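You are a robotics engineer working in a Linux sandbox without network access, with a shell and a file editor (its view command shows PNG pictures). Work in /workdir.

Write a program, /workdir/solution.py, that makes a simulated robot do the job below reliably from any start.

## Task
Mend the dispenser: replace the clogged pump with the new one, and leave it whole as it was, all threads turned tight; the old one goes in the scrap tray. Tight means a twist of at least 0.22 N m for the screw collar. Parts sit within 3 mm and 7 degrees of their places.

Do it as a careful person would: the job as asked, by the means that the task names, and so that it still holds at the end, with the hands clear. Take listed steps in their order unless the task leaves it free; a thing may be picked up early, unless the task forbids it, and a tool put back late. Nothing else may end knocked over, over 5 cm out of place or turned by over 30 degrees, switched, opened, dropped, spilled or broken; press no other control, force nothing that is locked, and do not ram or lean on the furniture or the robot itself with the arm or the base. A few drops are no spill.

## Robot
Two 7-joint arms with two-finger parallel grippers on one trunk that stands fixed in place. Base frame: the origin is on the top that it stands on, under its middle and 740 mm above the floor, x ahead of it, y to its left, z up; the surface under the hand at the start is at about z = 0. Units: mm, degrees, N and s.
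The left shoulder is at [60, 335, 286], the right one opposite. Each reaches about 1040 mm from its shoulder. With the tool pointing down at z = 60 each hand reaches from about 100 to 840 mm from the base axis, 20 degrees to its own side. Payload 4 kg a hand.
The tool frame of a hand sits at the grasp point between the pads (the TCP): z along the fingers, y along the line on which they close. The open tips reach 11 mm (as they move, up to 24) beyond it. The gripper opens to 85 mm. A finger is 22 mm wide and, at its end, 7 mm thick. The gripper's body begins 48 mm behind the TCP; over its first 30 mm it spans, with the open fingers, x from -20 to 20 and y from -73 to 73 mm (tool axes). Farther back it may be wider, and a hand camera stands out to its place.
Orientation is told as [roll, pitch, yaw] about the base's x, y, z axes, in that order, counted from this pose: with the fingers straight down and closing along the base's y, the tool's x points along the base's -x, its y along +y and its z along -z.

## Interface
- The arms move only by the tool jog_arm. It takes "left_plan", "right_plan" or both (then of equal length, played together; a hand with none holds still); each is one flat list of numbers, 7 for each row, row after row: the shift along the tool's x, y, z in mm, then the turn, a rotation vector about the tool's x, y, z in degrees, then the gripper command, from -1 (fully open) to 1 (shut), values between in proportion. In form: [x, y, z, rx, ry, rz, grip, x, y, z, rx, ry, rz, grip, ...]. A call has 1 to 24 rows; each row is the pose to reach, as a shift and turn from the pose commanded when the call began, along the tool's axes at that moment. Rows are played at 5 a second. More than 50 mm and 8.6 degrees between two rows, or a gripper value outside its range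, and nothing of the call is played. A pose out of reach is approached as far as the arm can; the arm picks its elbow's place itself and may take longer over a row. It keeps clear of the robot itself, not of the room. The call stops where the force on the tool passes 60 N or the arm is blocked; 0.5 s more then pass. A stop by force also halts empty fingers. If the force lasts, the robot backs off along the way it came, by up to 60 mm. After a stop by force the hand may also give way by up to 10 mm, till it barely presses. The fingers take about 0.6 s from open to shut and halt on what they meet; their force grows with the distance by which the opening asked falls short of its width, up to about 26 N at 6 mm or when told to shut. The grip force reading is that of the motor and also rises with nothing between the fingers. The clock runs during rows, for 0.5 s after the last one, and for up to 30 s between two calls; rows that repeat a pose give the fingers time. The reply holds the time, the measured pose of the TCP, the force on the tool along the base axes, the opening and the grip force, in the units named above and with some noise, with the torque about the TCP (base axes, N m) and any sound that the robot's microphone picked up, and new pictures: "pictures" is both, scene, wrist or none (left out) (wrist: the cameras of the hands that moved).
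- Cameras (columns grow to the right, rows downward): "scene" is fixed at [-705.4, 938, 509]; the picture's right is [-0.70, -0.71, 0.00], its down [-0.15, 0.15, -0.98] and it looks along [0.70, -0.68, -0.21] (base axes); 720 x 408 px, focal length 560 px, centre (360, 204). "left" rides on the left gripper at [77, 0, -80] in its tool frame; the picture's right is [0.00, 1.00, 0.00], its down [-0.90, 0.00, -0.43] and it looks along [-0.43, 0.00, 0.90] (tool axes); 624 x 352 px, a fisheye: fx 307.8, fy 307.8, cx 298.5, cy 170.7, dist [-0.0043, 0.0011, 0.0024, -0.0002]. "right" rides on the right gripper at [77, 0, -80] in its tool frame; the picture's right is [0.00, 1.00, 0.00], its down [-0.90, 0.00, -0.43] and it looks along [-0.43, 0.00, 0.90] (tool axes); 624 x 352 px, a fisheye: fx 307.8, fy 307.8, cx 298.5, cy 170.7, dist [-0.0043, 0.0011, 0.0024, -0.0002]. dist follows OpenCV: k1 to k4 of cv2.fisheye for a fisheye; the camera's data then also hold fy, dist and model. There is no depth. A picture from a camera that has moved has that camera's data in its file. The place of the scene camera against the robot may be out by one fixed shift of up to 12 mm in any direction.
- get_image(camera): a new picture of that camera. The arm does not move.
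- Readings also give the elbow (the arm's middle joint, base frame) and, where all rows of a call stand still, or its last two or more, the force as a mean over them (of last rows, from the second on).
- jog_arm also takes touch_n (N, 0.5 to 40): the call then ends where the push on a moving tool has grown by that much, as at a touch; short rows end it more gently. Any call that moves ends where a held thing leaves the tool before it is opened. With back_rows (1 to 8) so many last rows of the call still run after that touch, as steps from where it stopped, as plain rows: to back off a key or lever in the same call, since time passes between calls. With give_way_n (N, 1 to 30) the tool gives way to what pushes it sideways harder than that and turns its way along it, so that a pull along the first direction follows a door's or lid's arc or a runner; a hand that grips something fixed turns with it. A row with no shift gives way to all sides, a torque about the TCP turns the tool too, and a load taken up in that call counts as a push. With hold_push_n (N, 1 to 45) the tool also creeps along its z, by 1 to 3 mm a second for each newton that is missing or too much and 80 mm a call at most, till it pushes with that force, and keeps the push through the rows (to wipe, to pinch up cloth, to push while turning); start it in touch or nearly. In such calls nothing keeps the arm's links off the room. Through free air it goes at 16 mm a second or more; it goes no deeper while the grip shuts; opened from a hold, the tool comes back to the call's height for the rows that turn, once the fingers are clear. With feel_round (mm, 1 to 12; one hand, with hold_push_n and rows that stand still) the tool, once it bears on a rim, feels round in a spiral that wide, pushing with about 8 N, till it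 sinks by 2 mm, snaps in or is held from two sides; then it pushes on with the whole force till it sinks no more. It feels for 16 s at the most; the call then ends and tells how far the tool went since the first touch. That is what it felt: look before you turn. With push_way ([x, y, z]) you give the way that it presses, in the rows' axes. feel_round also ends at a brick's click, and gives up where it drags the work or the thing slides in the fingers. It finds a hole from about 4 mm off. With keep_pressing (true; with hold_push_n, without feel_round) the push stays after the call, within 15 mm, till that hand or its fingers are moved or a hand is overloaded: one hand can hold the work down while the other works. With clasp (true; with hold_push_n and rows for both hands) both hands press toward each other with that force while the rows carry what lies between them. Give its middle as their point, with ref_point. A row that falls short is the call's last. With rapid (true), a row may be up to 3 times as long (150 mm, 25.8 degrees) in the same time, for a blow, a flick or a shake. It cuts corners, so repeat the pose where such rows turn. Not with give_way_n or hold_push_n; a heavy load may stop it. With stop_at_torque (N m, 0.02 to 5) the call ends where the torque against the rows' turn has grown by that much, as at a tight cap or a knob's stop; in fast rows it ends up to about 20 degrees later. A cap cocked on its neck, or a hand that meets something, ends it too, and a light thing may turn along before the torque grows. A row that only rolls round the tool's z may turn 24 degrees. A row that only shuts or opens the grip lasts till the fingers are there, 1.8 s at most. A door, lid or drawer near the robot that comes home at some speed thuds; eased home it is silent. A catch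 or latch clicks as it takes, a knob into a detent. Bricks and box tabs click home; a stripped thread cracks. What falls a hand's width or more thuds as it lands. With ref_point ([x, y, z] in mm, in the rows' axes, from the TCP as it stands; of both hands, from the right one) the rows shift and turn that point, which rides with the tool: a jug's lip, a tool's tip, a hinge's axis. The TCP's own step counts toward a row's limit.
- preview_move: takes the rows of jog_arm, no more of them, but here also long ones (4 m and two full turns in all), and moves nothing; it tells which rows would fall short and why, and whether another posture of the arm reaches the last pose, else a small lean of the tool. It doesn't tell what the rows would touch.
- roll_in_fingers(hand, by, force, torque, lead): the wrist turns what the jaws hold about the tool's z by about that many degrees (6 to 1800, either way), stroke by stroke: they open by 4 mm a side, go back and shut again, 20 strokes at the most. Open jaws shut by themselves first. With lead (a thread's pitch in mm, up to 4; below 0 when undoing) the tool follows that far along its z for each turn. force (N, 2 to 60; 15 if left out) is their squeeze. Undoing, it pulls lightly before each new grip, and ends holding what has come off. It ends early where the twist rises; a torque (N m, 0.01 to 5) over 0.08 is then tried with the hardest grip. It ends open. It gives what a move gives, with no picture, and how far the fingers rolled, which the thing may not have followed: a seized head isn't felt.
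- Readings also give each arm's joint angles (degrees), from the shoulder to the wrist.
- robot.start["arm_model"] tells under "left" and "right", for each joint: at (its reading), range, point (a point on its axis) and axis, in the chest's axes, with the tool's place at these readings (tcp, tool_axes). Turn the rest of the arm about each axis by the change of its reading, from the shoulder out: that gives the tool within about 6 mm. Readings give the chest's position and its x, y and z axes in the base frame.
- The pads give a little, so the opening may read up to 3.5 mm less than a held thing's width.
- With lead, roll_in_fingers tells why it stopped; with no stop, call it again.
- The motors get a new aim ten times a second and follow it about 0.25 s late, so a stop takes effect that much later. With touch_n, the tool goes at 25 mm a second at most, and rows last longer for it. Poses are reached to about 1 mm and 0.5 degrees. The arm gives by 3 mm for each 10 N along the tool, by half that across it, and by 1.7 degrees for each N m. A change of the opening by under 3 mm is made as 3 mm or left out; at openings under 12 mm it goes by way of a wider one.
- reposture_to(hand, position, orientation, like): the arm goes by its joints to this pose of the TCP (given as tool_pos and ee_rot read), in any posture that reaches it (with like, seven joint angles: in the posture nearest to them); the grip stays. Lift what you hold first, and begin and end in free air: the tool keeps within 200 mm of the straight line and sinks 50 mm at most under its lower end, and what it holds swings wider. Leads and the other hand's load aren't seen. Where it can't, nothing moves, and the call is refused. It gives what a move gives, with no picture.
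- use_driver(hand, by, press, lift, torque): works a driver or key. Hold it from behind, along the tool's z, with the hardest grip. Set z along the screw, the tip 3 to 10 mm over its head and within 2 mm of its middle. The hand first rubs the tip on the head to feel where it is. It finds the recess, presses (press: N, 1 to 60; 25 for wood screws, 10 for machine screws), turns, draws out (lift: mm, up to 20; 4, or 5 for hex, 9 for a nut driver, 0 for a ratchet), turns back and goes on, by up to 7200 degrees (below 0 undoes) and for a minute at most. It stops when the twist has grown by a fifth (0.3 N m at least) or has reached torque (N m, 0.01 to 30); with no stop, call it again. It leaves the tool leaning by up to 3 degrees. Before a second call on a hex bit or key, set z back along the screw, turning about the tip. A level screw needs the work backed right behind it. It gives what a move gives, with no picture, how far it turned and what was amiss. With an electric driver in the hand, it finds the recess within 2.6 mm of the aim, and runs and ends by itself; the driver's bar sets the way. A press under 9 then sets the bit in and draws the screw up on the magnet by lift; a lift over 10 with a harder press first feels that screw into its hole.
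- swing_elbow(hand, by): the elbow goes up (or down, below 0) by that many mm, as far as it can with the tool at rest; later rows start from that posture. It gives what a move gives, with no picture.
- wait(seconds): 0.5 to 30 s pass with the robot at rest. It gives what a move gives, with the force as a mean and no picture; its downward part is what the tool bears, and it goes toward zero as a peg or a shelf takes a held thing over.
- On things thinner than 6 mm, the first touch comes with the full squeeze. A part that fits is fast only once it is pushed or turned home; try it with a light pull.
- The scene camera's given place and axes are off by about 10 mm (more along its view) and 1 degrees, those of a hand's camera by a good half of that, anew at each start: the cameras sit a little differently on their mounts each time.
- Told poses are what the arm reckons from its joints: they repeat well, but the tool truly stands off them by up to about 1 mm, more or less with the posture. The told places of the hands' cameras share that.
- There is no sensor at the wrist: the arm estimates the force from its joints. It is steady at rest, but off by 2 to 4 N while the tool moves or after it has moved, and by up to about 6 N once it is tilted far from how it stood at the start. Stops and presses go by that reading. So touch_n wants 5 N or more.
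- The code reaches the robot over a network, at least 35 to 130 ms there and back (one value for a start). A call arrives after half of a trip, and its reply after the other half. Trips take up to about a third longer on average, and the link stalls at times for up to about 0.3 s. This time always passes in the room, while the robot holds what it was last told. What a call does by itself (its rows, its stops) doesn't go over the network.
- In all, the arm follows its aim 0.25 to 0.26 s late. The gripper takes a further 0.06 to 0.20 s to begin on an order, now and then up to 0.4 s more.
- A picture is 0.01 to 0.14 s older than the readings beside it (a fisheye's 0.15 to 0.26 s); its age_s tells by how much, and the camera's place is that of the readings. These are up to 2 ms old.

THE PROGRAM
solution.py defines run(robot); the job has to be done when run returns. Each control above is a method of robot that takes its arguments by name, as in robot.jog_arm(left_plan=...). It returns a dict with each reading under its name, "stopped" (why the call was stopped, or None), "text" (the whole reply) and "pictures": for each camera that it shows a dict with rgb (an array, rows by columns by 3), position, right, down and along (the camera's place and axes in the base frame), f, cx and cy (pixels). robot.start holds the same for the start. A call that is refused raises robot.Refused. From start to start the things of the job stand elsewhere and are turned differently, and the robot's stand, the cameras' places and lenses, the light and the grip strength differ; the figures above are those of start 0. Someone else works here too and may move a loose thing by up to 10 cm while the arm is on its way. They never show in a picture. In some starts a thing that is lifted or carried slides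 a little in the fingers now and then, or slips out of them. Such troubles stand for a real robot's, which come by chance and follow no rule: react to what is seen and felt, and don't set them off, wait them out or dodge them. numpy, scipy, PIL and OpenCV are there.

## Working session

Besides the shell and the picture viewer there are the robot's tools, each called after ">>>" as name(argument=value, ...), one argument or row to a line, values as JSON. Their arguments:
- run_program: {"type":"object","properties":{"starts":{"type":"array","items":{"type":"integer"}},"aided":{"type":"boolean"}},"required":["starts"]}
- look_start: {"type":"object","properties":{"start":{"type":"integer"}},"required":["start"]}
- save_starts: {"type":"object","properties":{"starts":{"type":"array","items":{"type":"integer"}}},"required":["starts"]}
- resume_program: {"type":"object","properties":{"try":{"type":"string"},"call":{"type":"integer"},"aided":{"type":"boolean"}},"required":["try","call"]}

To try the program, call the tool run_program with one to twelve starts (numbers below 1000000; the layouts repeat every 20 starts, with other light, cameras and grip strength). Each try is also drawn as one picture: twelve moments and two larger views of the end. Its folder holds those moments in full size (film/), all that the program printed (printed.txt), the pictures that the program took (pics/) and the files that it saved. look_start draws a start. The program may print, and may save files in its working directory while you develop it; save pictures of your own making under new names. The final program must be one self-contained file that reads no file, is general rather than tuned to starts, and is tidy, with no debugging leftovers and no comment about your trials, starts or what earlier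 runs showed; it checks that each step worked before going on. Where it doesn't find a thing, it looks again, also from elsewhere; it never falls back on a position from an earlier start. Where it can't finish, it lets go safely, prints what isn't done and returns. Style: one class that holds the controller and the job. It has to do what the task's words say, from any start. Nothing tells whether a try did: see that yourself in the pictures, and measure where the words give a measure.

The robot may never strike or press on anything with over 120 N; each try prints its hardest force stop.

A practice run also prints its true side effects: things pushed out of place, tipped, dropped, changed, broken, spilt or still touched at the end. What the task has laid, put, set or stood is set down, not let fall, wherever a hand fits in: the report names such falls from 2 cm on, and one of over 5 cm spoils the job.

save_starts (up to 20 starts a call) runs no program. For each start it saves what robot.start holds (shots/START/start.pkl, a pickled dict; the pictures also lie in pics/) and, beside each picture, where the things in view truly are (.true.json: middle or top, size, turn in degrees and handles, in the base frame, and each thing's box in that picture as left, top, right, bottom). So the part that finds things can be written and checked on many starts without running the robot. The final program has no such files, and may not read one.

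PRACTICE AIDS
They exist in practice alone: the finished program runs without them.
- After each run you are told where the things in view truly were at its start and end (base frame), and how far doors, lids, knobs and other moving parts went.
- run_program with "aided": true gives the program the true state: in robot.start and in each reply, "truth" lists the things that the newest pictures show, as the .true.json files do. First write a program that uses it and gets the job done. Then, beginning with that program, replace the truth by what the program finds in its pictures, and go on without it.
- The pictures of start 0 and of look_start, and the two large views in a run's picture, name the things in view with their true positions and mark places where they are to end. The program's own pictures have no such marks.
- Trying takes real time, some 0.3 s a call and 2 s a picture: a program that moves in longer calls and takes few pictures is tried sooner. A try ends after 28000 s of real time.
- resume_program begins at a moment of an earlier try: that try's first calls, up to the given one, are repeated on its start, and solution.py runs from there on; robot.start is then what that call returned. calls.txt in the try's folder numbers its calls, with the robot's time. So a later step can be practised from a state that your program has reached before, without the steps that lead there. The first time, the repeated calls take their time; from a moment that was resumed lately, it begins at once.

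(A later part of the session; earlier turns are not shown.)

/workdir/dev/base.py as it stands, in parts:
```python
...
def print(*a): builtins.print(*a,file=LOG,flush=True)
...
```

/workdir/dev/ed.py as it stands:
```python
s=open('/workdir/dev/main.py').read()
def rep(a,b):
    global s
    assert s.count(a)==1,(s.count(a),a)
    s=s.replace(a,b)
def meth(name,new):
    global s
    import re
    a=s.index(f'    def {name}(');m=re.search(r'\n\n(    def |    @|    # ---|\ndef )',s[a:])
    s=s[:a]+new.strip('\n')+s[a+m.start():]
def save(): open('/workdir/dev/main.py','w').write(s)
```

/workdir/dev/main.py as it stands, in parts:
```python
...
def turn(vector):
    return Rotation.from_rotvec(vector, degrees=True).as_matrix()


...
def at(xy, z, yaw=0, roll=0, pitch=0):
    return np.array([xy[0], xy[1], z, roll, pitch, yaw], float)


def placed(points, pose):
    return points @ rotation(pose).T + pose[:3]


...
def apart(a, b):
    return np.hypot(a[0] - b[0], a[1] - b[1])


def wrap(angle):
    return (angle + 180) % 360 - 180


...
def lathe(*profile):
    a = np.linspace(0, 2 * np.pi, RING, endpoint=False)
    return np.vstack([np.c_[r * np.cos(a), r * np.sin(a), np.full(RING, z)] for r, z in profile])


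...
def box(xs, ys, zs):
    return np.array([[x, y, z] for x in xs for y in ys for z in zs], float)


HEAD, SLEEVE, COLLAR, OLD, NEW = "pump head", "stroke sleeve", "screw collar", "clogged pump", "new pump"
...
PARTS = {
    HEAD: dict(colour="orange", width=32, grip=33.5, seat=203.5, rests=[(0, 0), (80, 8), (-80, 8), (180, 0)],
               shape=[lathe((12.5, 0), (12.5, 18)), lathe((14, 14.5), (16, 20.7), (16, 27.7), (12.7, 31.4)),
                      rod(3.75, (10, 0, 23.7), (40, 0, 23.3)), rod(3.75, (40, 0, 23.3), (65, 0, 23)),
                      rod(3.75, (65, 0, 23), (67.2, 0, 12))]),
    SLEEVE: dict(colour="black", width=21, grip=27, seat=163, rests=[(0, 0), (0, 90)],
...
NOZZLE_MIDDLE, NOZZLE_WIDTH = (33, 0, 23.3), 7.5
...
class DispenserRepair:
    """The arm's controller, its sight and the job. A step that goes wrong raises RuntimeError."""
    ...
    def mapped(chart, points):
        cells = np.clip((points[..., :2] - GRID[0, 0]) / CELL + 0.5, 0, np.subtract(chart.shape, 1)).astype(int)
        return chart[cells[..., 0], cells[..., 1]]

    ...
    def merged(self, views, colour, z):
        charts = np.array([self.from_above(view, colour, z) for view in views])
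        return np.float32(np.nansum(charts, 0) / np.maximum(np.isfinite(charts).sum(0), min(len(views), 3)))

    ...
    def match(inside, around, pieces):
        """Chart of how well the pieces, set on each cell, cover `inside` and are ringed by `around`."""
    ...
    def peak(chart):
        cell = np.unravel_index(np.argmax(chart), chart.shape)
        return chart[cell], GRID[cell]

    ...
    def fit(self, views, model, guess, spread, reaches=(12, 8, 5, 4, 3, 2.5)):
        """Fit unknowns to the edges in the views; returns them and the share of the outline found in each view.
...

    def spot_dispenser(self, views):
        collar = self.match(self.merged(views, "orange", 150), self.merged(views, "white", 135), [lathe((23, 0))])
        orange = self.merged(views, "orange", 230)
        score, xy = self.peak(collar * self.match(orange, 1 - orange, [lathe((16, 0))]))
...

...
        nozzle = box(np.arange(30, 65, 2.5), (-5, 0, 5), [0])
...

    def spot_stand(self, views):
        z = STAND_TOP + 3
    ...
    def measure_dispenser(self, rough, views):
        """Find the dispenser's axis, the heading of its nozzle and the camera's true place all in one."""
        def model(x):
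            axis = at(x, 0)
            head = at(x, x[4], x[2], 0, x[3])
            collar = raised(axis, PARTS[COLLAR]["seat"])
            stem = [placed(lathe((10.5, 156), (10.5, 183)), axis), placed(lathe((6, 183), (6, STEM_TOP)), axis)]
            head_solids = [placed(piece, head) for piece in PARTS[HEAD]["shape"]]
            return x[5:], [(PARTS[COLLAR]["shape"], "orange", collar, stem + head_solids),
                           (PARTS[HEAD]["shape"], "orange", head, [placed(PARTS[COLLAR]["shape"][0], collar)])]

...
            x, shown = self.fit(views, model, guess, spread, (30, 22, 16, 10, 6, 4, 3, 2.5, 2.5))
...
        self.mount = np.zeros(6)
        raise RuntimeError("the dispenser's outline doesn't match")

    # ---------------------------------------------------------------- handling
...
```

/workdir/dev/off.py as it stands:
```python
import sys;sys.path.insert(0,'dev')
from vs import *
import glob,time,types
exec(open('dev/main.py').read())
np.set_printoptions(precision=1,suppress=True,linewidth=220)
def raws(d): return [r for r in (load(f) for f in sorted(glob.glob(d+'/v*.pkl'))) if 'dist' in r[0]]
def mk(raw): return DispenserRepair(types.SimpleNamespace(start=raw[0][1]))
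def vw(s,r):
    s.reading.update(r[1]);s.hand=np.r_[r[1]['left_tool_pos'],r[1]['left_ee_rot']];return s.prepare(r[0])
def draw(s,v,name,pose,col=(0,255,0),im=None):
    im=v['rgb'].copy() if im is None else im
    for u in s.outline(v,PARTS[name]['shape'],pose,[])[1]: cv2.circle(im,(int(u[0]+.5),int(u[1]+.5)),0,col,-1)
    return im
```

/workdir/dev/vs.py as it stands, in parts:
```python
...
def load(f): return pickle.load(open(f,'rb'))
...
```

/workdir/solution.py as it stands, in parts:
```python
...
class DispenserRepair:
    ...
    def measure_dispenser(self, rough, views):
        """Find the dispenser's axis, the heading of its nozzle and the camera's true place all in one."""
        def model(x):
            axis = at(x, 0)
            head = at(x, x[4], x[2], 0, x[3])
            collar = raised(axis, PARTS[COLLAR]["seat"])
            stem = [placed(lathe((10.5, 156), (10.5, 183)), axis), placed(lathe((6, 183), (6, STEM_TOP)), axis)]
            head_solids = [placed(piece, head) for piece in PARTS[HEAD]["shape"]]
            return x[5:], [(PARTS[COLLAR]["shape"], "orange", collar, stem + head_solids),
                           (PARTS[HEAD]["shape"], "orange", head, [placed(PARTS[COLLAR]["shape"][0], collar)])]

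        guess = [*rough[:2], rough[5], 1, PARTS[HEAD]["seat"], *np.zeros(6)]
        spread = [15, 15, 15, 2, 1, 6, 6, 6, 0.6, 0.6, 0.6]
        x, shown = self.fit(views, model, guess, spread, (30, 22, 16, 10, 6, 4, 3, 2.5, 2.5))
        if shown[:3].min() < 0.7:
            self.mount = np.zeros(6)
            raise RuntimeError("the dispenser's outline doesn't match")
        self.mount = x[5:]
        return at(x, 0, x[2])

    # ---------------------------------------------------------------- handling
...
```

View /tmp/b.png

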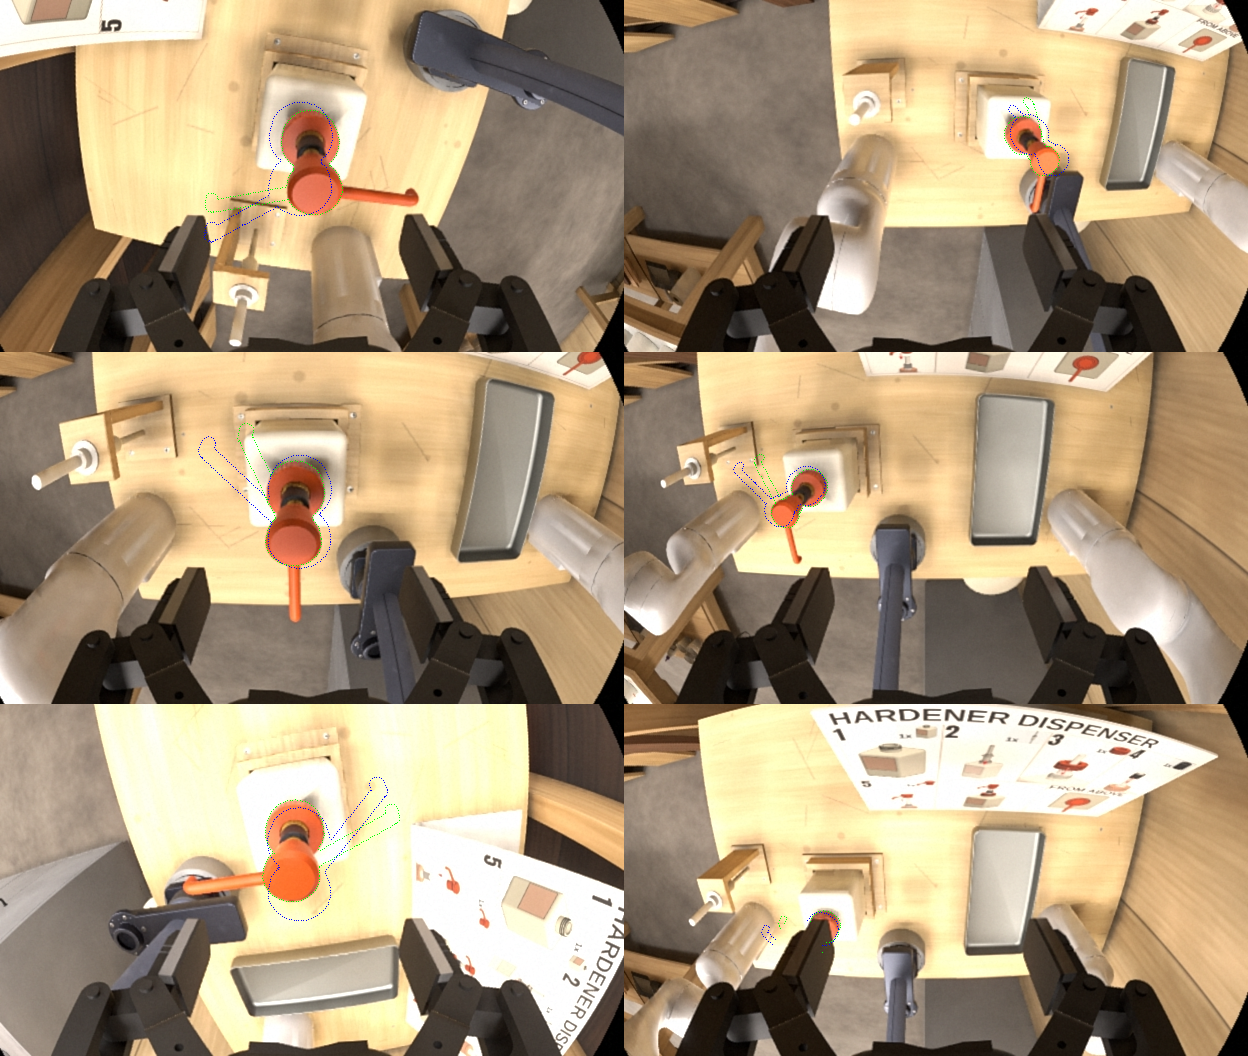

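```bash
cd /workdir && python3 - <<'E'
exec(open('dev/ed.py').read())
meth('spot_dispenser','''
    def spot_dispenser(self, views):
        collar = self.match(self.merged(views, "orange", 150), self.merged(views, "white", 135), [lathe((23, 0))])
        orange = self.merged(views, "orange", 230)
        score, xy = self.peak(collar * self.match(orange, 1 - orange, [lathe((16, 0))]))
        return at(xy, 0) if score > 0.1 else None

    def nozzle_heading(self, views, xy):
        orange = self.merged(views, "orange", PARTS[HEAD]["seat"] + NOZZLE_MIDDLE[2])
        nozzle = box(np.arange(30, 65, 2.5), (-5, 0, 5), [0])
        return max(range(0, 360, 2), key=lambda yaw: self.mapped(orange, placed(nozzle, at(xy, 0, yaw))).sum())
''')
rep('''        guess = [*rough[:2], rough[5], 1, PARTS[HEAD]["seat"], *np.zeros(6)]
        spread = [15, 15, 15, 2, 1, 6, 6, 6, 0.6, 0.6, 0.6]
        x, shown = self.fit(views, model, guess, spread, (30, 22, 16, 10, 6, 4, 3, 2.5, 2.5))
        if shown[:3].min() < 0.7:
            self.mount = np.zeros(6)
            raise RuntimeError("the dispenser's outline doesn't match")
        self.mount = x[5:]
        return at(x, 0, x[2])
''','''        spread = [15, 15, 15, 2, 1, 6, 6, 9, 0.6, 0.6, 0.6]
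        for _ in range(3):      # each fit corrects the camera, so that the nozzle shows more clearly for the next
            guess = [*rough[:2], self.nozzle_heading(views[:3], rough), 1, PARTS[HEAD]["seat"], *self.mount]
            x, shown = self.fit(views, model, guess, spread, (30, 22, 16, 10, 6, 4, 3, 2.5, 2.5))
            rough, self.mount = at(x, 0, x[2]), x[5:]
            if shown[:3].min() > 0.7:
                return rough
        self.mount = np.zeros(6)
        raise RuntimeError("the dispenser's outline doesn't match")
''')
save()
E
cat > dev/t22.py <<'E'
# survey under exaggerated camera errors
exec(open('dev/off.py').read())
import re
from multiprocessing import Pool
cv2.setNumThreads(1)
D=sorted(glob.glob('runs/019*')+glob.glob('runs/02[2345]*')+['runs/027_start77'])
def mount(d): return load(sorted(glob.glob(d+'/state???.pkl'))[0])['mount']
M=np.array([mount(d) for d in D]);print('mount sd',M.std(0).round(2).tolist(),'max',np.abs(M).max(0))
def one(a):
    d,seed=a;rng=np.random.default_rng(seed)
    e=rng.normal(size=6)*M.std(0)*float(sys.argv[1]);k=mount(d)-e
    rs=[load(f'{d}/v{n:03d}.pkl') for n in range(1,8)];s=mk(rs)
    for r in rs:
        p=r[0];A=np.c_[p['right'],p['down'],p['along']];p['position']=p['position']+A@k[:3];A=A@turn(k[3:]);p['right'],p['down'],p['along']=A.T
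    V=[vw(s,r) for r in rs];P=[];S=[];fit=s.fit
    s.peak=lambda c:P.append(DispenserRepair.peak(c)) or P[-1]
    s.fit=lambda *a:S.append(fit(*a)) or S[-1]
    s.spot_dispenser(V[:4]);sc,xy=P[0]
    try: r=s.measure_dispenser(at(xy,0),V[4:]+V[1:3])
    except RuntimeError: r=None
    ok=r is not None and apart(r,(154,105))<2 and abs(wrap(r[5]-180))<2
    return d[5:],ok,round(float(sc),2),xy,r,e,[round(float(x[1][:3].min()),2) for x in S]
R=Pool(2).map(one,[(d,i*7+j) for i,d in enumerate(D) for j in range(int(sys.argv[2]))],1)
print(len(R),'ok',sum(r[1] for r in R),'spot score pct',np.percentile([r[2] for r in R],[0,2,5,50]).round(2).tolist(),'shown',np.percentile([r[6][-1] for r in R if r[1]],[0,5,50]).round(2).tolist(),'multi',sum(len(r[6])>1 for r in R))
for r in [r for r in R if not r[1] or r[2]<.1][:14]: print(*r)
E
time OMP_NUM_THREADS=1 timeout 560 python3 dev/t22.py 2 3
```

```text
mount sd [3.57, 3.59, 8.88, 0.37, 0.34, 0.3] max [10.   9.3 16.8  1.   0.9  0.7]
159 ok 152 spot score pct [0.03, 0.04, 0.06, 0.3] shown [0.84, 0.88, 0.94] multi 15
019_start21 False 0.11 [147.5  75. ] None [-12.4  -9.6 -24.2  -0.3  -1.6  -0.1] [0.01, 0.01, 0.01]
019_start21 True 0.06 [152.5 102.5] [154.6 105.4   0.    0.    0.  180.1] [ -5.7   1.7 -29.4   0.5   0.8  -0.3] [0.98]
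019_start22 True 0.07 [157.5 110. ] [153.9 104.2   0.    0.    0.  179.9] [  5.   -7.  -28.   -2.2  -0.2   0.7] [0.93]
019_start23 True 0.04 [157.5  95. ] [154.  105.4   0.    0.    0.  180. ] [  2.6  10.8 -31.7   1.3  -0.   -0.5] [0.59, 0.88]
019_start23 True 0.07 [147.5 100. ] [154.  105.4   0.    0.    0.  179.9] [-10.   -8.6 -23.1  -0.5   1.   -1. ] [0.87]
019_start28 True 0.04 [155. 110.] [153.4 105.1   0.    0.    0.  180. ] [ -4.1   0.7 -37.5  -1.   -0.5  -0.1] [0.93]
019_start29 False 0.04 [180.  127.5] None [  5.1  16.7 -29.5  -0.1   0.8   0.6] [0.0, 0.08, 0.08]
022_start24 True 0.04 [150. 100.] [153.8 104.2   0.    0.    0.  179.8] [-11.1  -2.6 -42.1   0.8  -0.8  -0.1] [0.98]
024_start50 True 0.04 [167.5  97.5] [153.7 105.1   0.    0.    0.  180.2] [  6.3  12.4 -29.4  -0.7  -0.6   1.3] [0.58, 0.95]
024_start51 False 0.26 [175. 100.] None [-2.6 21.3  2.6  0.4 -0.3 -0.5] [0.03, 0.13, 0.13]
024_start54 True 0.04 [147.5 117.5] [153.9 104.6   0.    0.    0.  180. ] [  5.2  -2.3 -41.8  -0.2  -0.6  -0.7] [0.94]
025_start59 False 0.17 [177.5 112.5] None [ 6.8 17.4 -3.7 -0.6  0.2 -0.7] [0.01, 0.08, 0.08]
025_start61 True 0.08 [145. 115.] [154.1 105.8   0.    0.    0.  179.8] [  2.9 -11.6 -32.6  -0.8  -0.1  -1.1] [0.94]
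025_start61 True 0.03 [150. 115.] [154.1 105.8   0.    0.    0.  179.9] [ -0.2  -4.7 -42.5  -0.1  -0.3   1. ] [0.94]
real	0m53.439s
user	1m27.988s
sys	0m16.408s
```

```bash
cd /workdir && wc -l dev/main.py solution.py && diff dev/main.py solution.py | head -120
```

```text
  1181 dev/main.py
  1179 solution.py
  2360 total
665,668c665,666
<         return at(xy, 0) if score > 0.1 else None
< 
<     def nozzle_heading(self, views, xy):
<         orange = self.merged(views, "orange", PARTS[HEAD]["seat"] + NOZZLE_MIDDLE[2])
---
>         if score < 0.1:
>             return None
670c668,669
<         return max(range(0, 360, 2), key=lambda yaw: self.mapped(orange, placed(nozzle, at(xy, 0, yaw))).sum())
---
>         poses = [at(xy, 0, yaw) for yaw in range(0, 360, 2)]
>         return max(poses, key=lambda pose: self.mapped(orange, placed(nozzle, pose)).sum())
752,760c751,758
<         spread = [15, 15, 15, 2, 1, 6, 6, 9, 0.6, 0.6, 0.6]
<         for _ in range(3):      # each fit corrects the camera, so that the nozzle shows more clearly for the next
<             guess = [*rough[:2], self.nozzle_heading(views[:3], rough), 1, PARTS[HEAD]["seat"], *self.mount]
<             x, shown = self.fit(views, model, guess, spread, (30, 22, 16, 10, 6, 4, 3, 2.5, 2.5))
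<             rough, self.mount = at(x, 0, x[2]), x[5:]
<             if shown[:3].min() > 0.7:
<                 return rough
<         self.mount = np.zeros(6)
<         raise RuntimeError("the dispenser's outline doesn't match")
---
>         guess = [*rough[:2], rough[5], 1, PARTS[HEAD]["seat"], *np.zeros(6)]
>         spread = [15, 15, 15, 2, 1, 6, 6, 6, 0.6, 0.6, 0.6]
>         x, shown = self.fit(views, model, guess, spread, (30, 22, 16, 10, 6, 4, 3, 2.5, 2.5))
>         if shown[:3].min() < 0.7:
>             self.mount = np.zeros(6)
>             raise RuntimeError("the dispenser's outline doesn't match")
>         self.mount = x[5:]
>         return at(x, 0, x[2])
```

```bash
cd /workdir && sed -n 1,420p dev/main.py
```

```text
"""Replace the clogged pump of the dispenser with the new one.

The left arm does the job, guided by its hand camera. Lengths are in mm and angles in degrees.
A pose is [x, y, z, roll, pitch, yaw] in the base frame. In the hand's own frame, as used here,
the fingers point along -z and close along y, and the camera stands out towards -x.
"""
from collections import namedtuple
from itertools import product

import cv2
import numpy as np
from scipy.ndimage import distance_transform_edt, map_coordinates
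from scipy.spatial.transform import Rotation

RING = 24               # points on each circle of a shape


def rotation(pose):
    return Rotation.from_euler("xyz", pose[-3:], degrees=True).as_matrix()


def turn(vector):
    return Rotation.from_rotvec(vector, degrees=True).as_matrix()


def turn_between(a, b):
    return Rotation.from_matrix(a.T @ b).as_rotvec(degrees=True)


def at(xy, z, yaw=0, roll=0, pitch=0):
    return np.array([xy[0], xy[1], z, roll, pitch, yaw], float)


def placed(points, pose):
    return points @ rotation(pose).T + pose[:3]


def raised(pose, by):
    return pose + [0, 0, by, 0, 0, 0]


def backed(pose, by):
    return np.r_[placed(np.array([0, 0, by]), pose), pose[3:]]


def tilt(pose):
    return np.degrees(np.arccos(np.clip(rotation(pose)[2, 2], -1, 1)))


def apart(a, b):
    return np.hypot(a[0] - b[0], a[1] - b[1])


def wrap(angle):
    return (angle + 180) % 360 - 180


def ramp(value, zero, one):
    return np.clip((value - zero) / (one - zero), 0, 1)


def lathe(*profile):
    a = np.linspace(0, 2 * np.pi, RING, endpoint=False)
    return np.vstack([np.c_[r * np.cos(a), r * np.sin(a), np.full(RING, z)] for r, z in profile])


def rod(radius, a, b):
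    way = np.subtract(b, a)
    body = lathe((radius, 0), (radius, np.linalg.norm(way)))
    return body @ turn([0, np.degrees(np.arctan2(way[0], way[2])), 0]).T + a


def box(xs, ys, zs):
    return np.array([[x, y, z] for x in xs for y in ys for z in zs], float)


HEAD, SLEEVE, COLLAR, OLD, NEW = "pump head", "stroke sleeve", "screw collar", "clogged pump", "new pump"

# Shapes are lists of convex pieces. A pump's origin lies under its flange, that of the others in their foot.
PUMP = [lathe((4, -125), (4, -95)), lathe((4, -95), (4, -66)), lathe((4, -70), (11, -58), (11, 0)),
        lathe((17, 0), (17, 3)), lathe((10.5, 3), (10.5, 14)), lathe((6, 14), (6, 72))]
FLANGE, STEM_END = lathe((17, 3)), lathe((5.8, 72))
COLLAR_HOLE = lathe((11.5, 17.5))

# width: between the pads; grip: height of the TCP over the origin; seat: height of the origin in the
# dispenser; rests: (roll, pitch) in which the part can lie on the bench.
PARTS = {
    HEAD: dict(colour="orange", width=32, grip=33.5, seat=203.5, rests=[(0, 0), (80, 8), (-80, 8), (180, 0)],
               shape=[lathe((12.5, 0), (12.5, 18)), lathe((14, 14.5), (16, 20.7), (16, 27.7), (12.7, 31.4)),
                      rod(3.75, (10, 0, 23.7), (40, 0, 23.3)), rod(3.75, (40, 0, 23.3), (65, 0, 23)),
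                      rod(3.75, (65, 0, 23), (67.2, 0, 12))]),
    SLEEVE: dict(colour="black", width=21, grip=27, seat=163, rests=[(0, 0), (0, 90)],
                 shape=[lathe((10.5, 0), (10.5, 19.5))]),
    COLLAR: dict(colour="orange", width=46.5, grip=29.5, seat=136.6, rests=[(0, 0), (180, 0), (0, 90)],
                 shape=[lathe((23.5, 0), (23.5, 16), (23, 18.5))]),
    OLD: dict(colour="ochre", width=12, grip=63, seat=149, rests=[(0, 84)], shape=PUMP),
    NEW: dict(colour="white", width=12, grip=63, seat=149, rests=[(0, 84)], shape=PUMP),
}
NOZZLE_MIDDLE, NOZZLE_WIDTH = (33, 0, 23.3), 7.5
STEM_TOP = 221          # height of the stem's end in the dispenser
STAND_TOP = 142         # height of the plate in which the new pump hangs
THREAD_PITCH = 4
THREAD_LENGTH = 8
TRAY = (133, 63, 32)    # half length, half width, height
TRAY_FLOOR = 4
TALL = 275              # height taken for anything else that stands on the bench
LOW = 22                # height kept free everywhere for loose things that may have been moved
TRIES = 8               # for each step of the job
TIGHT = 0.3             # N m; the 0.22 asked for, with a margin for the torque reading

# Weights of red, green and blue under which a colour is brighter than what lies around it.
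CONTRAST = {"orange": (1, -1.6, 0.6), "hole": (-1, 1.6, -0.6), "black": (-0.6, 0, 0),
            "white": (-1.5, 0, 1.8), "ochre": (0, 1, -1.2)}

WORK_YAW = 180          # the camera looks back at the robot, with the bright bench filling its picture
SIDE_YAW = 220          # a level hand comes from the side of its own shoulder
RUN_UP = 40             # the last stretch towards a part, which is gone gently
YAWS = range(-30, 391, 10)
SHOULDER = (60, 335, 286)
HAND_LENGTH = 317       # from the TCP to the middle of the wrist
TIGHTEST_FOLD = 255     # least distance from there to the shoulder
READY = [280, 230, 440, 0, 0, WORK_YAW]
READY_POSTURE = [0, 0, -20, 95, 0, 85, -20]
STATIONS = [at((x, y), 420, WORK_YAW) for x, y in ((390, 180), (200, 230), (200, -50), (340, -50))]
MORE_STATIONS = [at((300, 120), 400, 250), at((220, 250), 400, 110), at((200, -130), 400, 110)]
ROBOT = [(at((0, 0), 0), 70, 50, 150), (at((-50, 0), 0), 80, 35, 350),
         (at((60, 332), 0), 47, 47, 340), (at((60, -332), 0), 47, 47, 340)]
TOOL_AXES = np.diag([-1.0, 1.0, -1.0])

# set_down: roll and pitch of the hand for setting the part down again, if this grip won't do for the job;
# play: by how much the closed fingers may fall short of the width.
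Grasp = namedtuple("Grasp", "cost hand opening width set_down play", defaults=[None, 4.5])

CELL = 2.5
GRID = np.stack(np.meshgrid(np.arange(-150, 700, CELL), np.arange(-600, 650, CELL), indexing="ij"), -1)


class DispenserRepair:
    """The arm's controller, its sight and the job. A step that goes wrong raises RuntimeError."""

    def __init__(self, robot):
        self.robot = robot
        self.reading = dict(robot.start)
        self.hand = np.r_[self.reading["left_tool_pos"], self.reading["left_ee_rot"]]
        self.aim = self.hand[:3], rotation(self.hand)   # the pose that the robot takes as commanded
        self.opening = 85
        self.mount = np.zeros(6)    # correction of the camera's place: shift and turn in its own axes
        self.cast = None            # how the camera shows grey
        self.where = {}             # last known pose of each part
        self.held = None            # name of the part in the fingers
        self.hold = None            # its pose in the hand's frame
        self.set_down = None        # as in Grasp, for the present grip
        self.missed = []            # hand poses at which a grasp came to nothing
        self.last_view = None       # the close view in which a part was last found
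        self.dispenser = self.stand = self.tray = None
        self.clearing = None        # middle of the widest free patch of the bench
        self.far_edge = np.inf      # x at which the bench ends and the wall may begin
        self.bench_margin = np.zeros(GRID.shape[:2])            # distance from all that isn't bare bench
        self.tall_distance = np.full(GRID.shape[:2], np.inf)    # distance from tall or unseen things

    # ---------------------------------------------------------------- moving

    def note(self, reply):
        """Take in a reply. The hand's yaw is counted on through full turns, as the wrist is."""
        wrist_turn = reply["left_joint angles"][6] - self.reading["left_joint angles"][6]
        expected = self.hand[5] - wrist_turn
        self.reading.update(reply)
        self.hand = np.r_[reply["left_tool_pos"], reply["left_ee_rot"]]
        self.hand[5] = expected + wrap(self.hand[5] - expected)
        self.aim = self.hand[:3], rotation(self.hand)
        return reply["stopped"]

    def rows(self, poses):
        position, axes = self.aim
        rows, last = [], np.zeros(3)
        for pose in poses:
            short = turn_between(axes, rotation(pose))
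            long = short * (1 - 360 / max(np.linalg.norm(short), 1e-6))
            last = min(short, long, key=lambda vector: np.linalg.norm(vector - last))
            rows += [*(pose[:3] - position) @ axes @ TOOL_AXES, *last @ TOOL_AXES, 1 - 2 * self.opening / 85]
        return [float(number) for number in rows]

    def jog(self, poses, **options):
        """Play poses as the rows of one call; returns why it stopped, or None."""
        gap = self.gap()
        stopped = self.note(self.robot.jog_arm(left_plan=self.rows(poses), **options))
        end = poses[-1]
        if not stopped and self.has_reached(end, 4):
            self.hand[5] = end[5] + wrap(self.hand[5] - end[5])
            self.aim = end[:3], rotation(end)
        if self.held and self.gap() < max(3, gap - 8):
            self.lose()
        return stopped

    def stay(self, count=2, **options):
        """A call whose rows stand still, so that only the fingers or the options act."""
        aim = self.aim
        row = [0, 0, 0, 0, 0, 0, 1 - 2 * self.opening / 85]
        if not self.note(self.robot.jog_arm(left_plan=row * count, **options)) and not options:
            self.aim = aim

    def slide(self, goal, step, swing=7, **options):
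        """Go straight towards goal, by step mm and swing degrees a row; returns why it stopped, or None."""
        way = goal - self.hand
        count = int(np.ceil(max(np.linalg.norm(way[:3]) / step, np.linalg.norm(way[3:]) / swing, 1)))
        poses = [self.hand + way * (k + 1) / count for k in range(count)]
        for first in range(0, count, 24):
            stopped = self.jog(poses[first:first + 24], **options)
            if stopped:
                return stopped
        return None

    def touch(self, goal, step=1.3, force=5):
        """Go gently towards goal; True if the hand met something on the way."""
        return bool(self.slide(goal, step, touch_n=force))

    def move(self, goal, step=35):
        """A move through free air, which has to arrive."""
        stopped = self.slide(goal, step)
        if stopped or not self.has_reached(goal, 7):
            raise RuntimeError(f"the hand did not reach {np.round(goal[:3])}: {stopped or 'out of reach'}")
        # The next call makes up for a part of the miss; all of it would overshoot.
        position, axes = self.aim
        self.aim = (position + 0.4 * (self.hand[:3] - position),
                    axes @ turn(0.4 * turn_between(axes, rotation(self.hand))))

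    def settle(self, goal):
        for _ in range(2):
            if apart(self.hand, goal) > 0.5:
                self.move(goal, 10)

    def has_reached(self, goal, tolerance):
        misses = goal[:3] - self.hand[:3], turn_between(rotation(goal), rotation(self.hand))
        return np.linalg.norm(misses, axis=1).max() < tolerance

    def fingers(self, opening):
        if opening != self.opening:
            self.opening = opening
            self.stay()

    def gap(self):
        return self.reading["left_finger_gap"]

    def twist(self):
        return self.reading["left_ft_torque"][2]

    def route(self, goal):
        """Waypoints up, across and down; none if the hand would jut over the bench's far edge at the goal.

        The hand crosses upright and turns where it clears that edge or, if that keeps it lower, over the clearing.
        """
        body = self.body(self.gap())
        if placed(body, goal)[:, 0].max() > self.far_edge:
            return []
        ends = np.array([self.hand, goal]) * [1, 1, 0, 1, 1, 1]
        upright = ends * [1, 1, 1, 0, 0, 1]
        inward = upright.copy()
        inward[:, 0] = np.minimum(ends[:, 0], self.far_edge - apart(body.T, (0, 0)).max())
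        for pose in upright:
            pose[0] -= max(0, placed(body, pose)[:, 0].max() - self.far_edge)
        across = inward if abs(goal[5] - self.hand[5]) > 5 else []
        waypoints = self.lifted([ends[0], upright[0], *across, upright[1], ends[1]], body, goal)
        if self.held:
            roundabout = self.lifted([ends[0], *[np.r_[self.clearing, end[2:]] for end in ends], ends[1]], body, goal)
            if np.max(roundabout, 0)[2] < np.max(waypoints, 0)[2] - 30:
                return roundabout
        return waypoints

    def lifted(self, corners, body, goal):
        """Give a ground track its heights. A small part is carried high only over what stands in its way."""
        track, bends = [corners[0]], [0]
        for a, b in zip(corners, corners[1:]):
            track += list(np.linspace(a, b, 2 + int(np.abs(b - a).max() / 10))[1:])
            bends.append(len(track) - 1)
        needs = np.array([self.lift_needed(body, pose) for pose in track])
        high = np.flatnonzero(needs > needs.min() + 50)
        rise, drop = 0, bends[-1]
        if self.held in (HEAD, SLEEVE, COLLAR) and len(high):
            rise, drop = max(high[0] - 2, rise), min(high[-1] + 2, drop)
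        leaving, arrival = bends[len(bends) // 2 - 1], bends[len(bends) // 2]
        waypoints = []
        for first, last in ((0, rise), (rise, drop), (drop, bends[-1])):
            for k in [first, *[bend for bend in bends if first < bend < last], last]:
                end_height = self.hand[2] if k <= leaving else goal[2] if k >= arrival else 0
                waypoints.append(raised(track[k], max(end_height, needs[first:last + 1].max())))
        return waypoints + [goal]

    def travel(self, goal):
        waypoints = self.route(goal)
        if not waypoints:
            raise RuntimeError("the wall is in the way")
        for waypoint in waypoints:
            if np.abs(waypoint - self.hand).max() > 2.5:
                self.move(waypoint, 28 if self.held else 35)

    def reaches(self, goal, run_up=0):
        """Whether the arm can travel to run_up behind the goal, and go on to it from there."""
        waypoints, poses = self.route(backed(goal, run_up)), [self.hand]
        if not waypoints:
            return False
        for waypoint in waypoints:
            way = np.abs(waypoint - poses[-1])
            if way.max() > 2.5:
                poses += list(np.linspace(poses[-1], waypoint, 2 + int(way[3:].max() / 60))[1:])
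        return "every row is in reach" in self.robot.preview_move(left_plan=self.rows(poses[1:] + [goal]))["text"]

    def choose(self, options, run_up=0):
        """Of (cost, hand pose, ...) options, the cheapest that the arm can reach."""
        refused = []
        for _, goal, *rest in sorted(options, key=lambda option: option[0]):
            alike = any(np.abs((goal - other) / [60, 60, 60, 8, 8, 8]).max() < 1 for other in refused)
            if len(refused) < 40 and not alike and self.unfolding(goal) < 1:
                if self.reaches(goal, run_up):
                    return goal, *rest
                refused.append(goal)
        raise RuntimeError("the hand has no way to get there")

    def park_right_arm(self):
        """Stand the idle arm's elbow over its shoulder, clear of the left hand and of what is beside the bench."""
        side = 1 if self.reading["right_joint angles"][6] > 0 else -1    # the wrist turns off the end of its range
        self.note(self.robot.reposture_to(hand="right", position=self.reading["right_tool_pos"],
                                          orientation=[0, 0, -30 * side], like=[0, 0, 0, 90, 0, 90, 150 * side]))

    def take_stance(self):
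        """Bring the hand over the bench, in a posture with room in all joints."""
        if not self.held and self.opening == 0:
            self.fingers(round(self.gap()) + 18)
        self.travel(at((min(self.hand[0], READY[0]), max(self.hand[1], 0)), READY[2], self.hand[5]))
        self.note(self.robot.reposture_to(hand="left", position=READY[:3], orientation=READY[3:], like=READY_POSTURE))
        self.hand[5] = WORK_YAW + wrap(self.hand[5] - WORK_YAW)

    # ---------------------------------------------------------------- keeping clear

    @staticmethod
    def tip(gap):
        """How far the fingertips reach beyond the TCP."""
        return np.interp(gap, [21, 32, 47, 60, 85], [24.3, 23.4, 21.4, 19.1, 11])

    def finger_pieces(self, gap):
        end, side = -self.tip(gap), gap / 2
        pieces = [box((-11, 11), (side, side + 7), (end, end + 19, end + 38)),
                  np.vstack([box((-7, 7), (side + 7, side + 12), [end + 22]),
                             box((-13, 13), (side + 7, side + 24), [end + 48])]),
                  np.vstack([box((-20, 20), (side + 4, side + 32), [end + 50]), box((-20, 20), (8, 40, 73), [75])])]
        return pieces + [piece * [1, -1, 1] for piece in pieces]

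    def body(self, gap):
        """Points on the fingers, wrist, camera and load, in the hand's frame."""
        wrist = lathe((40, 80), (40, 115), *[(48, z) for z in range(150, 340, 35)])[::2]
        points = self.finger_pieces(gap) + [wrist, box((-100, -75, -50), (-25, 0, 25), (65, 110))]
        if self.held:
            points += [placed(piece[::3], self.hold) for piece in PARTS[self.held]["shape"]]
        return np.vstack(points)

    def blocks(self, leave_out=None):
        """The known things as upright blocks: (pose, half length, half width, height)."""
        blocks = list(ROBOT)
        if self.dispenser is not None:
            blocks += [(self.dispenser, 70, 70, 10), (self.dispenser, 57, 57, 36), (self.dispenser, 46, 46, 150),
                       (self.stand, 42, 42, STAND_TOP), (self.tray, *TRAY[:2], TRAY_FLOOR)]
            for side in np.array([(1, 0), (-1, 0), (0, 1), (0, -1)]):
                middle = placed(np.r_[side * np.subtract(TRAY[:2], 3), 0], self.tray)
                blocks.append((at(middle, 0, self.tray[5]), *np.where(side, 3, TRAY[:2]), TRAY[2]))
        for name, pose in self.where.items():
            if name not in (self.held, leave_out):
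                for piece in PARTS[name]["shape"]:
                    points = placed(piece, pose * [0, 0, 1, 1, 1, 0])
                    low, high = points.min(0), points.max(0)
                    middle = placed((low + high) / 2, at(pose, 0, pose[5]))
                    blocks.append((at(middle, 0, pose[5]), *(high - low)[:2] / 2, high[2]))
        return blocks

    @staticmethod
    def beside(points, pose, half_length, half_width):
        """Level distance of points from a block, below zero inside it."""
        out = np.abs((points[..., :2] - pose[:2]) @ rotation(pose)[:2, :2]) - [half_length, half_width]
        return np.linalg.norm(np.maximum(out, 0), axis=-1) + np.minimum(out.max(-1), 0)

    @staticmethod
    def mapped(chart, points):
        cells = np.clip((points[..., :2] - GRID[0, 0]) / CELL + 0.5, 0, np.subtract(chart.shape, 1)).astype(int)
        return chart[cells[..., 0], cells[..., 1]]

    def clearance(self, points, blocks):
        """Least distance of the points from the things around, up to 40; below zero if they are inside one."""
        least = min(40, self.far_edge - 6 - points[:, 0].max(),
                    np.maximum(self.mapped(self.tall_distance, points), points[:, 2] - TALL).min())
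        for *block, height in blocks:
            low = points[points[:, 2] < height + least]
            if len(low):
                least = min(least, np.maximum(self.beside(low, *block), low[:, 2] - height).min())
        return least

    @staticmethod
    def unfolding(pose):
        """How far the hand has to rise from a pose for which the arm can't fold tightly enough."""
        wrist = backed(pose, HAND_LENGTH)
        square = TIGHTEST_FOLD ** 2 - apart(wrist, SHOULDER) ** 2
        return max(0, SHOULDER[2] + np.sqrt(square) - wrist[2]) if square > 0 else 0

    def lift_needed(self, body, pose, margin=14):
        """How far the hand has to rise from a pose to clear the bench and all that stands on it."""
        points = placed(body, pose)
        floor = np.where(self.mapped(self.tall_distance, points) < margin / 2, TALL, LOW)
        for *block, height in self.blocks():
            floor = np.maximum(floor, height * (self.beside(points, *block) < margin))
        return max(self.unfolding(pose), (floor + margin - points[:, 2]).max())

    def roomy(self, options, leave_out=None):
        """Those (cost, hand pose, opening, ...) options in which the hand fits, costing more the tighter they are."""
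        bodies, blocks = {gap: self.body(gap) for gap in {option[2] for option in options}}, self.blocks(leave_out)
        rooms = [self.clearance(placed(bodies[gap], pose), blocks) for _, pose, gap, *_ in options]
        return [(cost + (40 - room) ** 2 / 12 + 15 * max(0, 3 - room), *rest)
                for (cost, *rest), room in zip(options, rooms) if room > -6]

    def chart_bench(self, views):
        """Chart where the bench is bare, and where something tall stands or nothing is known."""
        seen = {colour: np.nanmax([self.from_above(v, colour, 0) for v in views] + [0 * GRID[..., 0]], 0) > 0.5
                for colour in ("wood", "white", "grey")}
        bare = cv2.medianBlur(np.uint8(seen["wood"] | (self.merged(views, "glare", 0) > 0.9)), 9) > 0
```

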